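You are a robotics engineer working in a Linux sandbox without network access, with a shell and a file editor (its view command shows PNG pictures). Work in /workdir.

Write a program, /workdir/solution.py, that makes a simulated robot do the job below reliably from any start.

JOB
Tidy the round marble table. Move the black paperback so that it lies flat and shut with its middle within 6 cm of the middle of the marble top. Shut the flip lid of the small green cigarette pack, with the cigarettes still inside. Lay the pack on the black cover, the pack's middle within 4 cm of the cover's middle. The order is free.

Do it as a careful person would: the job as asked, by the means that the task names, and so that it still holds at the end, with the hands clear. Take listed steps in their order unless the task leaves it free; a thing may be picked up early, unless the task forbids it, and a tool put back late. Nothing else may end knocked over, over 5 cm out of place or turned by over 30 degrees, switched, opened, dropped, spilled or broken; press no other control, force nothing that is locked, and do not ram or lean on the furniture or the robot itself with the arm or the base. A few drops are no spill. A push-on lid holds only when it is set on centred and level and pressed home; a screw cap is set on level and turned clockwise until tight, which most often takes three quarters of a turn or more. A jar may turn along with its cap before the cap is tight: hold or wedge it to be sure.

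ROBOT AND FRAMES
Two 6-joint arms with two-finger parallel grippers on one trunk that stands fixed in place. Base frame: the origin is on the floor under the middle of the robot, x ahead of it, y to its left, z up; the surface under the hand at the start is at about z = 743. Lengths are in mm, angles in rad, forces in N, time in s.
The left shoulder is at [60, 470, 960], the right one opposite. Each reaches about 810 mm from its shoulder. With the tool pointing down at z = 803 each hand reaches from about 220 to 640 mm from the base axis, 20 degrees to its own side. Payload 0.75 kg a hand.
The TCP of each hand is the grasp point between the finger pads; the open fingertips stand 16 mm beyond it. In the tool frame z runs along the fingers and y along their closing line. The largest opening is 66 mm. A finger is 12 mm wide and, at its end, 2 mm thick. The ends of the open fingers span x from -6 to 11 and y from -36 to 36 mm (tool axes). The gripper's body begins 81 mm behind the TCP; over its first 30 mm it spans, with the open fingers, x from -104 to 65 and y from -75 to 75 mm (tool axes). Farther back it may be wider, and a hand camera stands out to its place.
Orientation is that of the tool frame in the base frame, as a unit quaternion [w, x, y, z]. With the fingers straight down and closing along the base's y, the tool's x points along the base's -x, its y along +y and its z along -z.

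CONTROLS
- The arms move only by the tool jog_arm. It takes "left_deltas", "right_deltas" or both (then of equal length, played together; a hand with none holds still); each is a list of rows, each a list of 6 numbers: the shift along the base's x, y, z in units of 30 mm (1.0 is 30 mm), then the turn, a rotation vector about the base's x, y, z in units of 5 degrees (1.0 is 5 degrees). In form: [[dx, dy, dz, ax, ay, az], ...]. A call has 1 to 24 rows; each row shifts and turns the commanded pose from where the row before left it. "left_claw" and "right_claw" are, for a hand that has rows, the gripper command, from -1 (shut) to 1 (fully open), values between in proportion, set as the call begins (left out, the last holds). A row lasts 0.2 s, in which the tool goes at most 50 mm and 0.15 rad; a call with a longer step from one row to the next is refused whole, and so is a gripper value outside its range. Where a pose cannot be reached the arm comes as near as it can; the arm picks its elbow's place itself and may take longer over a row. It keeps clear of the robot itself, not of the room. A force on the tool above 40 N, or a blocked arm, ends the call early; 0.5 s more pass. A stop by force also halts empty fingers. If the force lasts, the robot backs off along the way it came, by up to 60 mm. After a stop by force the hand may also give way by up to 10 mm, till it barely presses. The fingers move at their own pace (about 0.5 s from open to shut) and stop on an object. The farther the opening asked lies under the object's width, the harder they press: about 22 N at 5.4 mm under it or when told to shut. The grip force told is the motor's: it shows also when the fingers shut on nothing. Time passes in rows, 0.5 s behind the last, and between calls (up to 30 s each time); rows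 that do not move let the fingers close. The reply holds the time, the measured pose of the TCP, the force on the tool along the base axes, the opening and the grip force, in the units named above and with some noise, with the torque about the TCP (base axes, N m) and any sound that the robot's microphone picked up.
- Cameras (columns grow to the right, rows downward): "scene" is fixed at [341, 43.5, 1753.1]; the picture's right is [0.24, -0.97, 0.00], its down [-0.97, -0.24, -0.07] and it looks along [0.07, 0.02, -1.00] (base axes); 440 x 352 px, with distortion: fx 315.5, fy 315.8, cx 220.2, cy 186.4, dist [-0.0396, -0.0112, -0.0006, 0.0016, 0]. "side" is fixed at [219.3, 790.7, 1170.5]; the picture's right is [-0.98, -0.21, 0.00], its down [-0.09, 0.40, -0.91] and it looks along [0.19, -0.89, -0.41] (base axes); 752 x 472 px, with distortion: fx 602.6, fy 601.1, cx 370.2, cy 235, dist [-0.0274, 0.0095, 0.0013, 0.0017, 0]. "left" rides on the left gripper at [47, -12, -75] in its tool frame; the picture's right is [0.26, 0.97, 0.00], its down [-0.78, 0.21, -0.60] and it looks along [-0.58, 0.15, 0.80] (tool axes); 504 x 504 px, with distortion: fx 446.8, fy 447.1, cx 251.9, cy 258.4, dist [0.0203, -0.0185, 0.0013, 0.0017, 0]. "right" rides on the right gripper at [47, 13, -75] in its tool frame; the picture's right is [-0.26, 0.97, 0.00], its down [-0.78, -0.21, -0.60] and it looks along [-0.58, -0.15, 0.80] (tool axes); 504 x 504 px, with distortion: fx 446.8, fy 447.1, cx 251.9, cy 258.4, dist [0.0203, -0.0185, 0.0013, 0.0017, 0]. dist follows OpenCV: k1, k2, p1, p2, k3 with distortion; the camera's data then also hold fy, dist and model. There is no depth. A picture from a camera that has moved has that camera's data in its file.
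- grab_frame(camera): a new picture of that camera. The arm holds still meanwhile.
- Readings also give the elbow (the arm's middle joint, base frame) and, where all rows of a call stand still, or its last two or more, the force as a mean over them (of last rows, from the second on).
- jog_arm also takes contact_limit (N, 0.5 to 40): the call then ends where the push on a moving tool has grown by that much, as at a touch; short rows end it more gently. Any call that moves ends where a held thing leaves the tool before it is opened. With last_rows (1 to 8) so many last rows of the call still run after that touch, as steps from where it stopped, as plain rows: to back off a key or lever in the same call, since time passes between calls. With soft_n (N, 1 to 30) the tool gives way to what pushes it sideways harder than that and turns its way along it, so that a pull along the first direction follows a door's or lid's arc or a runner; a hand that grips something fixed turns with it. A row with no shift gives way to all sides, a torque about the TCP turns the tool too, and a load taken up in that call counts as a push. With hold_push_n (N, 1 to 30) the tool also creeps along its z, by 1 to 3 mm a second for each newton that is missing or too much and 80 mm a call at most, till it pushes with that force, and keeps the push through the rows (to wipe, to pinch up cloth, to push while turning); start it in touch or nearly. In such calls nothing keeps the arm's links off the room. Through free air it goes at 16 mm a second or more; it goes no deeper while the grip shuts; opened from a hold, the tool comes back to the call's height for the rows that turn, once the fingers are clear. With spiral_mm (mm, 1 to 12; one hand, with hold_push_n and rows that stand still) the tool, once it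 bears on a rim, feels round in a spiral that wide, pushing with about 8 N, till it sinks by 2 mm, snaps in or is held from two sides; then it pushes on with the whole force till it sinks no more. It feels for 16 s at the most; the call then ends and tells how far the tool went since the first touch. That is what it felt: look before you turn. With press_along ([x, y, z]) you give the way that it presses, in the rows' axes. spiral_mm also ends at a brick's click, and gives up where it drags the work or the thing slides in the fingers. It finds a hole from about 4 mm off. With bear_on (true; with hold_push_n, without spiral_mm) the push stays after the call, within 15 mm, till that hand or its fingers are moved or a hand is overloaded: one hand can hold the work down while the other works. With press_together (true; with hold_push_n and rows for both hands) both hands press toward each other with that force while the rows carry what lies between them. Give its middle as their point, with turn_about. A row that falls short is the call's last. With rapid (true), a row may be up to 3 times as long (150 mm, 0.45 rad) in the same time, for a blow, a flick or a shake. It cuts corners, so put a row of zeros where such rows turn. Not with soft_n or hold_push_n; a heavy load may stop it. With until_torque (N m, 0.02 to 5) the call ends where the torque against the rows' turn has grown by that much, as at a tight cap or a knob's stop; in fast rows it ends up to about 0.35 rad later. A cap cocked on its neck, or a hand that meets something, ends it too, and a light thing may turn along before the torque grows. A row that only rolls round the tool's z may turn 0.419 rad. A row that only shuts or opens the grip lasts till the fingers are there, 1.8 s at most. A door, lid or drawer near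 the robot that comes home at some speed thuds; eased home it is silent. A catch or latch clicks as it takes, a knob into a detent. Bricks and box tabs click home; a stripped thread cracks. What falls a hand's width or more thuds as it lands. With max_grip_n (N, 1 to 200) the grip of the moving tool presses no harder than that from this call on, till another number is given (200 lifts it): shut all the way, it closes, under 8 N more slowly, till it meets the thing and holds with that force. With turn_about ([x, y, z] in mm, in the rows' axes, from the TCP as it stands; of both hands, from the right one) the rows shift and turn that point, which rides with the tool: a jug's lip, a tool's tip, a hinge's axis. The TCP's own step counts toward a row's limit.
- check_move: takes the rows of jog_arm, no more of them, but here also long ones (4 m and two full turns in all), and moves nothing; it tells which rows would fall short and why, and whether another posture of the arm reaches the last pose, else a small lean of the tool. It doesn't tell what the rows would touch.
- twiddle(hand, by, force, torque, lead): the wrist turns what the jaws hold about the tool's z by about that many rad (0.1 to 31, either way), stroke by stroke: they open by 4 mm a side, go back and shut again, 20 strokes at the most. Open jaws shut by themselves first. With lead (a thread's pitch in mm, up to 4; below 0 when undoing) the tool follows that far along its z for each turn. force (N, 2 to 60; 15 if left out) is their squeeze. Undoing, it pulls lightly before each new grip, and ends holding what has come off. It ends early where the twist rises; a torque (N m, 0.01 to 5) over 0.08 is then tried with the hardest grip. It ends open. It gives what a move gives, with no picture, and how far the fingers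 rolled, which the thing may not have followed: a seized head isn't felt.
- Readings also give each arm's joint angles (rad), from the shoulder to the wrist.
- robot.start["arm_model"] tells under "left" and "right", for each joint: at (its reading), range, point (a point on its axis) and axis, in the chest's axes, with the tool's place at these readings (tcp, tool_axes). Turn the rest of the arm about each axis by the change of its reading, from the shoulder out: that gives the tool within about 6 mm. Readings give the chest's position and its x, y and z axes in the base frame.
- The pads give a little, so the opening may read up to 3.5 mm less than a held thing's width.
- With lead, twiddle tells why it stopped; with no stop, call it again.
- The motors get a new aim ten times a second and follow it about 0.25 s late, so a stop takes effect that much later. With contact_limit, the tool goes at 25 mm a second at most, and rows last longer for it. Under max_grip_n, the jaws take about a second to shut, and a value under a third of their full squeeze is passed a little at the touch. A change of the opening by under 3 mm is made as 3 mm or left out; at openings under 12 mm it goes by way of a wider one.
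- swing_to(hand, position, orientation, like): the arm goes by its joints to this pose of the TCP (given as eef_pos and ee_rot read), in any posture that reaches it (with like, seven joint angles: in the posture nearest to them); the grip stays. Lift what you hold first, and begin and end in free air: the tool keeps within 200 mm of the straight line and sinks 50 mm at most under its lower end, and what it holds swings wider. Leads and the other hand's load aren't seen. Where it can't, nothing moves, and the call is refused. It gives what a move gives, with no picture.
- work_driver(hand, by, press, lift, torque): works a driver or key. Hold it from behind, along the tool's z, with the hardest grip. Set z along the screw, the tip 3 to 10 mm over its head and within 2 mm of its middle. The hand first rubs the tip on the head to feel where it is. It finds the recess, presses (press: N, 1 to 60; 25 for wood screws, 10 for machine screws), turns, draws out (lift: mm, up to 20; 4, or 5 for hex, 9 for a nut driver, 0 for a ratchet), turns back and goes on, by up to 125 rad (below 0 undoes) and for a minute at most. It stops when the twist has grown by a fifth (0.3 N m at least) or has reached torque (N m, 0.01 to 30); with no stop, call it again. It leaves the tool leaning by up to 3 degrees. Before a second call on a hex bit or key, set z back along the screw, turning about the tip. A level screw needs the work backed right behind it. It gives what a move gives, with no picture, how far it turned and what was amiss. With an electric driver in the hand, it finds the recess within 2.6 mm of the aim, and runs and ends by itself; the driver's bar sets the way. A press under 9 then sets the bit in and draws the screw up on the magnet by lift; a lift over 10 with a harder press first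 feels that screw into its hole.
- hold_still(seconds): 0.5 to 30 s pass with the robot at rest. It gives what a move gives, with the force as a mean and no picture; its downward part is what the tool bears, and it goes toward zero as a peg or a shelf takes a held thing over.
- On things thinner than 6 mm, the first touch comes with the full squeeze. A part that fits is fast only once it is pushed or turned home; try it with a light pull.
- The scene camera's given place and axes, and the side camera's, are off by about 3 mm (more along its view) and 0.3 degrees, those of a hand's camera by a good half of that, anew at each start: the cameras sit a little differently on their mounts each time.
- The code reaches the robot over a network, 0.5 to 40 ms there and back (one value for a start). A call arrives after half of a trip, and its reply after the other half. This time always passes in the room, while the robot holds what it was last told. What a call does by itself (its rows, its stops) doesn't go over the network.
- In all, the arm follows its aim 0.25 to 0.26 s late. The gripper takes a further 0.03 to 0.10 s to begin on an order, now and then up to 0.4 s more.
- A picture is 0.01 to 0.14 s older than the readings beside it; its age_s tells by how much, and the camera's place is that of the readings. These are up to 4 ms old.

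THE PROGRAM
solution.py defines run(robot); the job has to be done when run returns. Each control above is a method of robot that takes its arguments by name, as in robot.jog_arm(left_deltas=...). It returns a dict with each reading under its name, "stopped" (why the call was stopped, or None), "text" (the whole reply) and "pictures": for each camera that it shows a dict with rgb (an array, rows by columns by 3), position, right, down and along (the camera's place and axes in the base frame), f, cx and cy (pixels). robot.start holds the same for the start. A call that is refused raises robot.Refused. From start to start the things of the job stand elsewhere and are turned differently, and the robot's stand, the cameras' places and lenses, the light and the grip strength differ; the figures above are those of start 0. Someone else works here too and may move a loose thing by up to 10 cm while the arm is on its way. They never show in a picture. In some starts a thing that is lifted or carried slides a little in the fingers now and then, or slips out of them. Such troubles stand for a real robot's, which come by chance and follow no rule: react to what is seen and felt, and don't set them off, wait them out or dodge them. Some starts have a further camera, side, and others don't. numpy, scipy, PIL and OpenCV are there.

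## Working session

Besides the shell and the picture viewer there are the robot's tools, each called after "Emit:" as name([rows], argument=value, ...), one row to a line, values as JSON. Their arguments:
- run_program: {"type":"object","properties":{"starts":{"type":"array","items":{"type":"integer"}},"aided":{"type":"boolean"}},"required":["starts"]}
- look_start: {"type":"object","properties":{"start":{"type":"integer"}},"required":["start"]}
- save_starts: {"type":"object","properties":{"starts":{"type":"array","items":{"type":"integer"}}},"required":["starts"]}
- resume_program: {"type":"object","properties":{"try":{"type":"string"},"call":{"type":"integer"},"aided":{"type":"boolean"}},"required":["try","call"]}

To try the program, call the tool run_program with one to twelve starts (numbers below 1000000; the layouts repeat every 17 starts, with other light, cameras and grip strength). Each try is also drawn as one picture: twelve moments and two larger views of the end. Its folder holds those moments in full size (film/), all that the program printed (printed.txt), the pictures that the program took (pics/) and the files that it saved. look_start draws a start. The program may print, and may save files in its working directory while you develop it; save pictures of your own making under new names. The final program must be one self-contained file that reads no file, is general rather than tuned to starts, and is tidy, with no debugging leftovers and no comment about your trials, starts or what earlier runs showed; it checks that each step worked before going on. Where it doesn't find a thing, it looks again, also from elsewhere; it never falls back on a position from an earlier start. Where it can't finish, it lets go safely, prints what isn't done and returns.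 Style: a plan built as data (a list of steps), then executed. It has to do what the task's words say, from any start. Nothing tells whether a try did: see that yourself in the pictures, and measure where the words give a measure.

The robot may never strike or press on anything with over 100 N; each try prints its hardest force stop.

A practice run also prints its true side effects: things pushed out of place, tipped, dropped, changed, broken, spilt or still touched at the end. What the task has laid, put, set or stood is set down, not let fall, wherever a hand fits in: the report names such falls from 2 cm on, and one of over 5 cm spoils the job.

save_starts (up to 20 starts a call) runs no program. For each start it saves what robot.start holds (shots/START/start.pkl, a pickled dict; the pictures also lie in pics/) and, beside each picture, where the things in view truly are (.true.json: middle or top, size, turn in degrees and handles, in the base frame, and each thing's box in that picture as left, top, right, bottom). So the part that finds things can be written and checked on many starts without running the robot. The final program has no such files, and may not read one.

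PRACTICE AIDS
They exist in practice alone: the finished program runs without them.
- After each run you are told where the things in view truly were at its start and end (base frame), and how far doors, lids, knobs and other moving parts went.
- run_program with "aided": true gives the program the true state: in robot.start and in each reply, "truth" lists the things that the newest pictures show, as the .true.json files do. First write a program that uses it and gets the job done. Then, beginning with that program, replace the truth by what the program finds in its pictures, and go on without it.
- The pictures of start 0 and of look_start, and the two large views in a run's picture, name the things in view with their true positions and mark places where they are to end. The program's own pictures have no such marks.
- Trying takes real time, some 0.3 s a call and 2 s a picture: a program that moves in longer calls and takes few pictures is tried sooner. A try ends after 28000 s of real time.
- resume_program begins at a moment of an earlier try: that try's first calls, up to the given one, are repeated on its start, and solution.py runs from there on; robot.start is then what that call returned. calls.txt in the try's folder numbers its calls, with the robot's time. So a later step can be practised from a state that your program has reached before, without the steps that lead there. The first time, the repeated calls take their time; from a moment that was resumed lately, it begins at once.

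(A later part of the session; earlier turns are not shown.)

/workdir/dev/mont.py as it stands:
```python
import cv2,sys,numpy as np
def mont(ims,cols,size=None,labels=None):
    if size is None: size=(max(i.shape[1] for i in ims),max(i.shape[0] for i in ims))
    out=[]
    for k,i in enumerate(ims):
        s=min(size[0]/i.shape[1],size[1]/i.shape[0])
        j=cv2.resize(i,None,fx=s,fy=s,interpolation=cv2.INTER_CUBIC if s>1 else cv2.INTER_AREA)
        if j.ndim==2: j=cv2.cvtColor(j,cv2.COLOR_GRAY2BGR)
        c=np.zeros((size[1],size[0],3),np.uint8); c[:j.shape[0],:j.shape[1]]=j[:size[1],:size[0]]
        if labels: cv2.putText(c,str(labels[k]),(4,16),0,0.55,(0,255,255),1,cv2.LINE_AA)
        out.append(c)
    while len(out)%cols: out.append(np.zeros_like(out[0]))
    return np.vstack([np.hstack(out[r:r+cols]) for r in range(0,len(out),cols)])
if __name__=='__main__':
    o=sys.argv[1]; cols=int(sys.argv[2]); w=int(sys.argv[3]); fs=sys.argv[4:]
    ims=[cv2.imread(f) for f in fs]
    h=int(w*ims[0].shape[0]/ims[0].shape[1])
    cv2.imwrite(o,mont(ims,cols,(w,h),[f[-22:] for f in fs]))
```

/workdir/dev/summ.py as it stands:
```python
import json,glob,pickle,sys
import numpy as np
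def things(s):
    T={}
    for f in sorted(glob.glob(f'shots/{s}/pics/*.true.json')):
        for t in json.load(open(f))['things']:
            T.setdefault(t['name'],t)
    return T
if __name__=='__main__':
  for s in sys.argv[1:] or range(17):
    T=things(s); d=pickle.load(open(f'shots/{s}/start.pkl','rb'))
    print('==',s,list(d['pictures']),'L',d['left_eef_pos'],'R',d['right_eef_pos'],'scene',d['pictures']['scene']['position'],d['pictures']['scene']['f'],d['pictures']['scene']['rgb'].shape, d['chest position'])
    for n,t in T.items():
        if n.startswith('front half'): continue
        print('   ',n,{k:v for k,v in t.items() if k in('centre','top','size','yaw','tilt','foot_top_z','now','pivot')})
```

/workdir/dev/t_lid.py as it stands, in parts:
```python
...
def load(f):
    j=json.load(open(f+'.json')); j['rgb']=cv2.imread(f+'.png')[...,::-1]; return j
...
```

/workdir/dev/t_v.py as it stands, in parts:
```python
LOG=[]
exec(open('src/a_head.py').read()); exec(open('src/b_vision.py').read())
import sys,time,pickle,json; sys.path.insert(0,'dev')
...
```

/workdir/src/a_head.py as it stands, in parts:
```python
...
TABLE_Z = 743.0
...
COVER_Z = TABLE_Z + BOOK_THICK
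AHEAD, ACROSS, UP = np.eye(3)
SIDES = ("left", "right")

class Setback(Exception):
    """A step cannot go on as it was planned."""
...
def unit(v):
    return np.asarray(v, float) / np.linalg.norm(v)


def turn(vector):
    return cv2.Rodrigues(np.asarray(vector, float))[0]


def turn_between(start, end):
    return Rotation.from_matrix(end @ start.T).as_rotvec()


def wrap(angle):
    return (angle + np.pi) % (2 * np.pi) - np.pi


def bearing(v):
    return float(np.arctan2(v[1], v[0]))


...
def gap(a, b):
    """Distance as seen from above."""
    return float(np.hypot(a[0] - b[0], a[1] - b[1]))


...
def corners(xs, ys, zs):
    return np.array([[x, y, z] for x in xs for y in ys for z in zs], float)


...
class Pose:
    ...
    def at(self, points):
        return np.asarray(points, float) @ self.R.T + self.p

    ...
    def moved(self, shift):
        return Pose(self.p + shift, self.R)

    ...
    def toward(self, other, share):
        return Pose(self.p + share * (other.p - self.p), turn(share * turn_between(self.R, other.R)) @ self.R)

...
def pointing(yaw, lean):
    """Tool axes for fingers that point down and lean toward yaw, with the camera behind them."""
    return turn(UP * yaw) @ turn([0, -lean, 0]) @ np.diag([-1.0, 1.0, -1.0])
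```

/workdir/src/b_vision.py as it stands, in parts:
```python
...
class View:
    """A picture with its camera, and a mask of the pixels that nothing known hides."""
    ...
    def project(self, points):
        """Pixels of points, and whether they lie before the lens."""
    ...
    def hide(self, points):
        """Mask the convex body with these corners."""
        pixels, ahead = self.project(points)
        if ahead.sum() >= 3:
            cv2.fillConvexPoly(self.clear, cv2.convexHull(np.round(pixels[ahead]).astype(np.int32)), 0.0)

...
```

```bash
cd /workdir && python3 - <<'E'
import re
s=open('src/a_head.py').read()
s=s.replace('''def turn(vector):
    return Rotation.from_rotvec(vector).as_matrix()
''','''def turn(vector):
    return cv2.Rodrigues(np.asarray(vector, float))[0]
''')
s=s.replace('''UP = np.array([0.0, 0.0, 1.0])
''','''AHEAD, ACROSS, UP = np.eye(3)
''')
open('src/a_head.py','w').write(s)
E
cat > src/c_arms.py <<'E'
# ---------------------------------------------------------------- arms

TIPS = np.array([2.5, 0.0, 16.0])
SIGHT = unit([-47.0, 0.0, 75.0])
GRIPPER_BOXES = [corners((-35, 65), (-80, 80), (-125, -70)), corners((-110, 0), (-35, 35), (-160, -75)),
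                 corners((-35, 35), (-45, 45), (-200, -120))]
SAFE_Z = TABLE_Z + 130
LEAST_EASE = 0.09


class Arm:
    """One arm. Its command leads each joint by the joint's friction, so that the tool goes where it is sent."""

    FRICTION = np.array([0.007, 0.044, 0.018, 0.007, 0.010, 0.006])

    def __init__(self, rig, side):
        self.rig, self.side = rig, side
        model = rig.reading["arm_model"][side]
        joints = np.array([model["point"][i] for i in (1, 3, 5)] + [model["tcp"]], float)
        self.shoulder = joints[0] + rig.reading["chest position"]
        self.upper, self.fore, self.hand = np.linalg.norm(np.diff(joints, axis=0), axis=1)
        self.bend = np.arctan2(gap(joints[1], joints[0]), joints[1, 2] - joints[0, 2]) - model["at"][1]
        low, high = np.delete(np.asarray(model["range"], float), 2, 0).T
        self.low = np.maximum(low, [-2.0, -1.2, 0.45, -1.8, 0.2, -np.pi])
        self.high = np.minimum(high, [2.0, np.pi, np.pi, 1.8, np.pi, np.pi])
        self.rest = Pose(np.array([300.0, np.sign(self.shoulder[1]) * 420, 1000.0]), pointing(0.0, 0.0))
        self.aim, self.offset = self.pose, np.zeros(6)
        self.friction, self.way = self.FRICTION, np.zeros(6)
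        self.holding = False

    @property
    def pose(self):
        w, x, y, z = self.rig.reading[self.side + "_ee_rot"]
        return Pose(np.asarray(self.rig.reading[self.side + "_eef_pos"], float),
                    Rotation.from_quat([x, y, z, w]).as_matrix())

    @property
    def width(self):
        return float(self.rig.reading[self.side + "_width"])

    def forward(self, q):
        waist = turn(-UP * q[0])
        upper, fore = waist @ turn(ACROSS * (q[1] + self.bend)), waist @ turn(ACROSS * (q[1] + q[2]))
        R = fore @ turn(-UP * q[3]) @ turn(ACROSS * q[4]) @ turn(-UP * q[5])
        return Pose(self.shoulder + upper[:, 2] * self.upper + fore[:, 2] * self.fore + R[:, 2] * self.hand, R)

    def inverse(self, pose):
        """Joint angles for a pose. For one out of reach, those of the arm stretched toward it."""
        wrist = pose.p - pose.R[:, 2] * self.hand - self.shoulder
        r, a, b = np.linalg.norm(wrist), self.upper, self.fore
        slope = np.arccos(wrist[2] / r)
        upper = slope - np.arccos(np.clip((a * a + r * r - b * b) / (2 * a * r), -1, 1))
        fore = slope + np.arccos(np.clip((b * b + r * r - a * a) / (2 * b * r), -1, 1))
        M = (turn(UP * bearing(wrist)) @ turn(ACROSS * fore)).T @ pose.R
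        return np.array([-bearing(wrist), upper - self.bend, fore - upper + self.bend, -bearing(M[:, 2]),
                         np.arccos(np.clip(M[2, 2], -1, 1)), -np.arctan2(M[2, 1], -M[2, 0])])

    def ease(self, *poses):
        """How far the joints keep from their limits and from singular postures in all these poses."""
        q = np.array([self.inverse(pose) for pose in poses])
        return float(np.minimum(q - self.low, self.high - q).min())

    def outward(self, point):
        return bearing(point - self.shoulder)

    def bodies(self, fingers_only):
        """Convex bodies that enclose the arm."""
        pose = self.pose
        for y in (self.width / 2, -self.width / 2):
            tip = corners((-8, 13), (y - np.sign(y) * 2, y + np.sign(y) * 6), (18,))
            root = corners((-20, 22), (y - np.sign(y) * 2, y + np.sign(y) * 22), (-45,))
            yield pose.at(np.vstack([tip, root]))
            if not fingers_only:
                yield pose.at(np.vstack([root, root * [1.5, 1.0, 1.7]]))
        if not fingers_only:
            yield from (pose.at(box) for box in GRIPPER_BOXES)
            cube = corners((-35, 35), (-35, 35), (-35, 35))
            elbow = np.asarray(self.rig.reading[self.side + "_elbow"], float)
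            for end in (self.shoulder, pose.at(-UP * self.hand)):
                yield np.vstack([elbow + cube, end + cube])

    def send(self, aims, claw=None, **options):
        rows = []
        for aim in aims:
            shift, spin = aim.p - self.aim.p, turn_between(self.aim.R, aim.R)
            count = int(max(np.linalg.norm(shift) / 48, np.linalg.norm(spin) / 0.145)) + 1
            rows += [(np.r_[shift / 30, np.degrees(spin) / 5] / count).tolist()] * count
            self.aim = aim
        if claw is not None:
            options[self.side + "_claw"] = claw
        for first in range(0, len(rows), 24):
            self.rig.reading = self.rig.robot.jog_arm(**{self.side + "_deltas": rows[first:first + 24]}, **options)
            if self.rig.reading["stopped"]:
                self.aim, self.offset = self.pose, np.zeros(6)
                raise Setback(f"the {self.side} arm was stopped: {self.rig.reading['stopped']}")

    def follow(self, path, learn):
        """Go through a list of postures. With learn, what is missed at the end corrects later commands."""
        start = passed = self.inverse(self.pose)
        way, aims = self.way, []
        for q, coming in zip(path, path[1:] + path[-1:]):
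            moving = np.abs(coming - passed) > 0.0015
            way = np.where(moving, np.sign(coming - passed), way)
            passed = np.where(moving, q, passed)
            lead = self.offset + way * self.friction / 2
            aims += [self.forward(posture + lead) for posture in ([q] if aims else [start, q])]
        self.send(aims)
        if learn:
            reached = self.inverse(self.pose)
            missed = np.clip(wrap(path[-1] - reached), -0.08, 0.08)
            reversed_way = ((reached - start) * way > 0.002) & (way * self.way < 0)
            self.friction = np.clip(self.friction + reversed_way * way * missed / 2,
                                    0.5 * self.FRICTION, 1.6 * self.FRICTION)
            self.offset = lead + missed - way * self.friction / 2
        self.way = way

    def glide(self, *poses, speed, learn=True):
        """Go along straight lines through the poses."""
        path = []
        for start, end in zip((self.pose,) + poses, poses):
            spin = np.linalg.norm(turn_between(start.R, end.R))
            count = int(max(np.linalg.norm(end.p - start.p) / (0.2 * speed), spin / min(0.12, 0.0015 * speed))) + 1
            path += [self.inverse(start.toward(end, (i + 1) / count)) for i in range(count)]
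        if np.abs(np.diff([self.inverse(self.pose)] + path, axis=0)).max() > 1.5:
            raise Setback(f"the {self.side} wrist would have to flip")
        self.follow(path, learn)

    def settle(self, pose, speed, within=2.0):
        for _ in range(3):
            if np.linalg.norm(self.pose.p - pose.p) < within and np.linalg.norm(turn_between(self.pose.R, pose.R)) < 0.02:
                return
            self.glide(pose, speed=speed)

    def rise(self):
        if self.pose.p[2] < SAFE_Z - 20:
            self.glide(drawn_back(self.pose), speed=120)

    def travel(self, pose):
        """Go to a pose by way of the free air above the things on the table."""
        self.rise()
        start, end = self.inverse(self.pose), self.inverse(drawn_back(pose))
        count = int(np.abs(end - start).max() / 0.09) + 2
        route = [self.forward(start + (end - start) * share) for share in np.linspace(0, 1, count + 1)[1:]]
        self.follow([self.inverse(way.moved(UP * max(0, SAFE_Z - 20 - way.p[2]))) for way in route], True)
        self.settle(pose, speed=100, within=4.0 if pose.p[2] < SAFE_Z else 25.0)

    def park(self):
        if np.linalg.norm(self.pose.p - self.rest.p) > 40:
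            self.travel(self.rest)

    def descend(self, pose):
        """Go down to a pose just above a surface, unless something holds the fingers up on the way."""
        self.glide(pose.moved(UP * 4), speed=40, learn=False)
        if self.pose.p[2] > pose.p[2] + 11:
            raise Setback(f"the {self.side} hand has met something on its way down")
        self.settle(pose, speed=25, within=1.5)

    def bear_down(self):
        """Lower what the hand holds until a surface takes it."""
        pose = self.pose
        while pose.at(TIPS)[2] > TABLE_Z - 6 and self.pose.p[2] < pose.p[2] + 4.5:
            pose = pose.moved(-UP * 4)
            self.glide(pose, speed=20, learn=False)

    def grip(self, force):
        self.holding = True
        self.send([self.aim] * 7, claw=-1.0, max_grip_n=force)

    def open(self):
        self.send([self.aim] * 3, claw=1.0)
        self.holding = False


def drawn_back(pose):
    """The pose, drawn back along the fingers to the safe height."""
    return pose.moved(pose.R[:, 2] * max(0.0, SAFE_Z - pose.p[2]) / min(pose.R[2, 2], -0.5))


class Rig:
    """The robot's arms and cameras."""

    def __init__(self, robot):
        self.robot, self.reading = robot, robot.start
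        self.arms = [Arm(self, side) for side in SIDES]
        self.fixed_cameras = [name for name in ("scene", "side") if name in robot.start["pictures"]]

    def view(self, camera):
        view = View(self.robot.grab_frame(camera=camera)["pictures"][camera], camera in self.fixed_cameras)
        for arm in self.arms:
            if view.fixed or arm.side == camera:
                for body in arm.bodies(fingers_only=not view.fixed):
                    view.hide(body)
        return view
E
cat > dev/load.py <<'E'
import sys,time,pickle,json,glob; sys.path.insert(0,'/workdir/dev')
LOG=[]
for f in sorted(glob.glob('/workdir/src/*.py')): exec(compile(open(f).read(),f,'exec'))
from summ import things
from mont import mont
np.set_printoptions(precision=1, suppress=True, linewidth=200)
class Fake:
    def __init__(s,start): s.start=start; s.pics=start['pictures']
    def grab_frame(s,camera): return dict(pictures=s.pics)
def fake(s): return Fake(pickle.load(open(f'/workdir/shots/{s}/start.pkl','rb')))
def masked(v):
    im=(255*(v.rgb[...,::-1]/255.)**.7).astype(np.uint8).copy()
    cv2.drawContours(im,cv2.findContours((v.clear<.5).astype(np.uint8),cv2.RETR_LIST,cv2.CHAIN_APPROX_NONE)[0],-1,(0,0,255),1)
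    return im
def outline(im,v,pose,pat,col=(0,255,0)):
    x0,x1,y0,y1=pat.bounds
    cv2.polylines(im,[np.round(v.project(pose.at([[x0,y0,0],[x1,y0,0],[x1,y1,0],[x0,y1,0]]))[0]).astype(np.int32)],True,col,1)
E
cat > dev/t_k.py <<'E'
exec(open('dev/load.py').read())
ims=[]
for s in range(17):
    r=Rig(fake(s))
    for a in r.arms:
        q=np.delete(r.reading[a.side+'_joint angles'],2)
        if s in(0,7,16): print(s,a.side,a.shoulder,a.upper.round(1),a.fore.round(1),a.hand.round(1),round(a.bend,4),(a.inverse(a.pose)-q)*1000,a.forward(a.inverse(a.pose)).p-a.pose.p,round(a.ease(a.rest),2))
    if s in (0,7,10): ims+= [masked(r.view(c)) for c in ('scene','side','left')]
r=Rig(fake(13))
for i,l in enumerate(pickle.load(open('runs/006_start13/log.pkl','rb'))):
    r.reading=l['read']; r.robot.pics={l['cam']:l['pic']}; a=r.arms[0]
    if l['cam']=='scene': print((a.inverse(a.pose)-np.delete(r.reading['left_joint angles'],2))*1000)
    if i in (1,2,3): ims.append(masked(r.view(l['cam'])))
cv2.imwrite('view/a.png',mont(ims,3,(520,380)))
E
python3 dev/t_k.py
```

```text
0 left [ 59.8 470.1 960. ] 305.9 300.0 199.7 0.196 [ 0.1  0.9 -3.  -0.8  3.   0.3] [0. 0. 0.] 0.84
0 right [  59.8 -469.9  960. ] 305.8 300.0 199.7 0.196 [-1823.9    -0.6     1.7    -3.4    -2.3 -1821.7] [ 0. -0.  0.] 0.84
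7 left [ 60.  470.  959.9] 305.8 300.0 199.7 0.1961 [ 0.6 -1.7 -0.2 -1.2 -1.6  2. ] [0. 0. 0.] 0.84
7 right [  60.  -470.   959.9] 305.9 299.9 199.8 0.1959 [-1958.1    -1.6     3.3     0.6    -3.4 -1954.1] [-0. -0.  0.] 0.84
16 left [ 59.9 469.8 960.2] 305.9 300.0 199.7 0.196 [-2.2 -0.6  1.7  1.4 -2.6 -1. ] [-0.  0. -0.] 0.84
16 right [  59.9 -470.2  960.2] 305.9 300.0 199.7 0.1959 [-1944.      1.3    -0.4     1.3    -0.2 -1939. ] [ 0.  0. -0.] 0.84
[-0.9 -1.4  2.2 -2.1 -1.5  1.2]
[ 1.2  1.4 -0.1  1.8 -1.5  1.4]
[ -0.8  -0.4   1.    8.7   0.  -10.2]
[ 0.7  1.7 -0.6 -7.1 -0.1  7.8]
[-0.8 -0.3  1.8  2.5 -0.7 -1.4]
[-0.4 -0.4  0.3  1.3 -1.1  1.9]
[ 0.2  0.4  0.1 -1.2 -0.4  1.9]
[ 0.3  1.   0.5 -1.4 -1.1  0.4]
```

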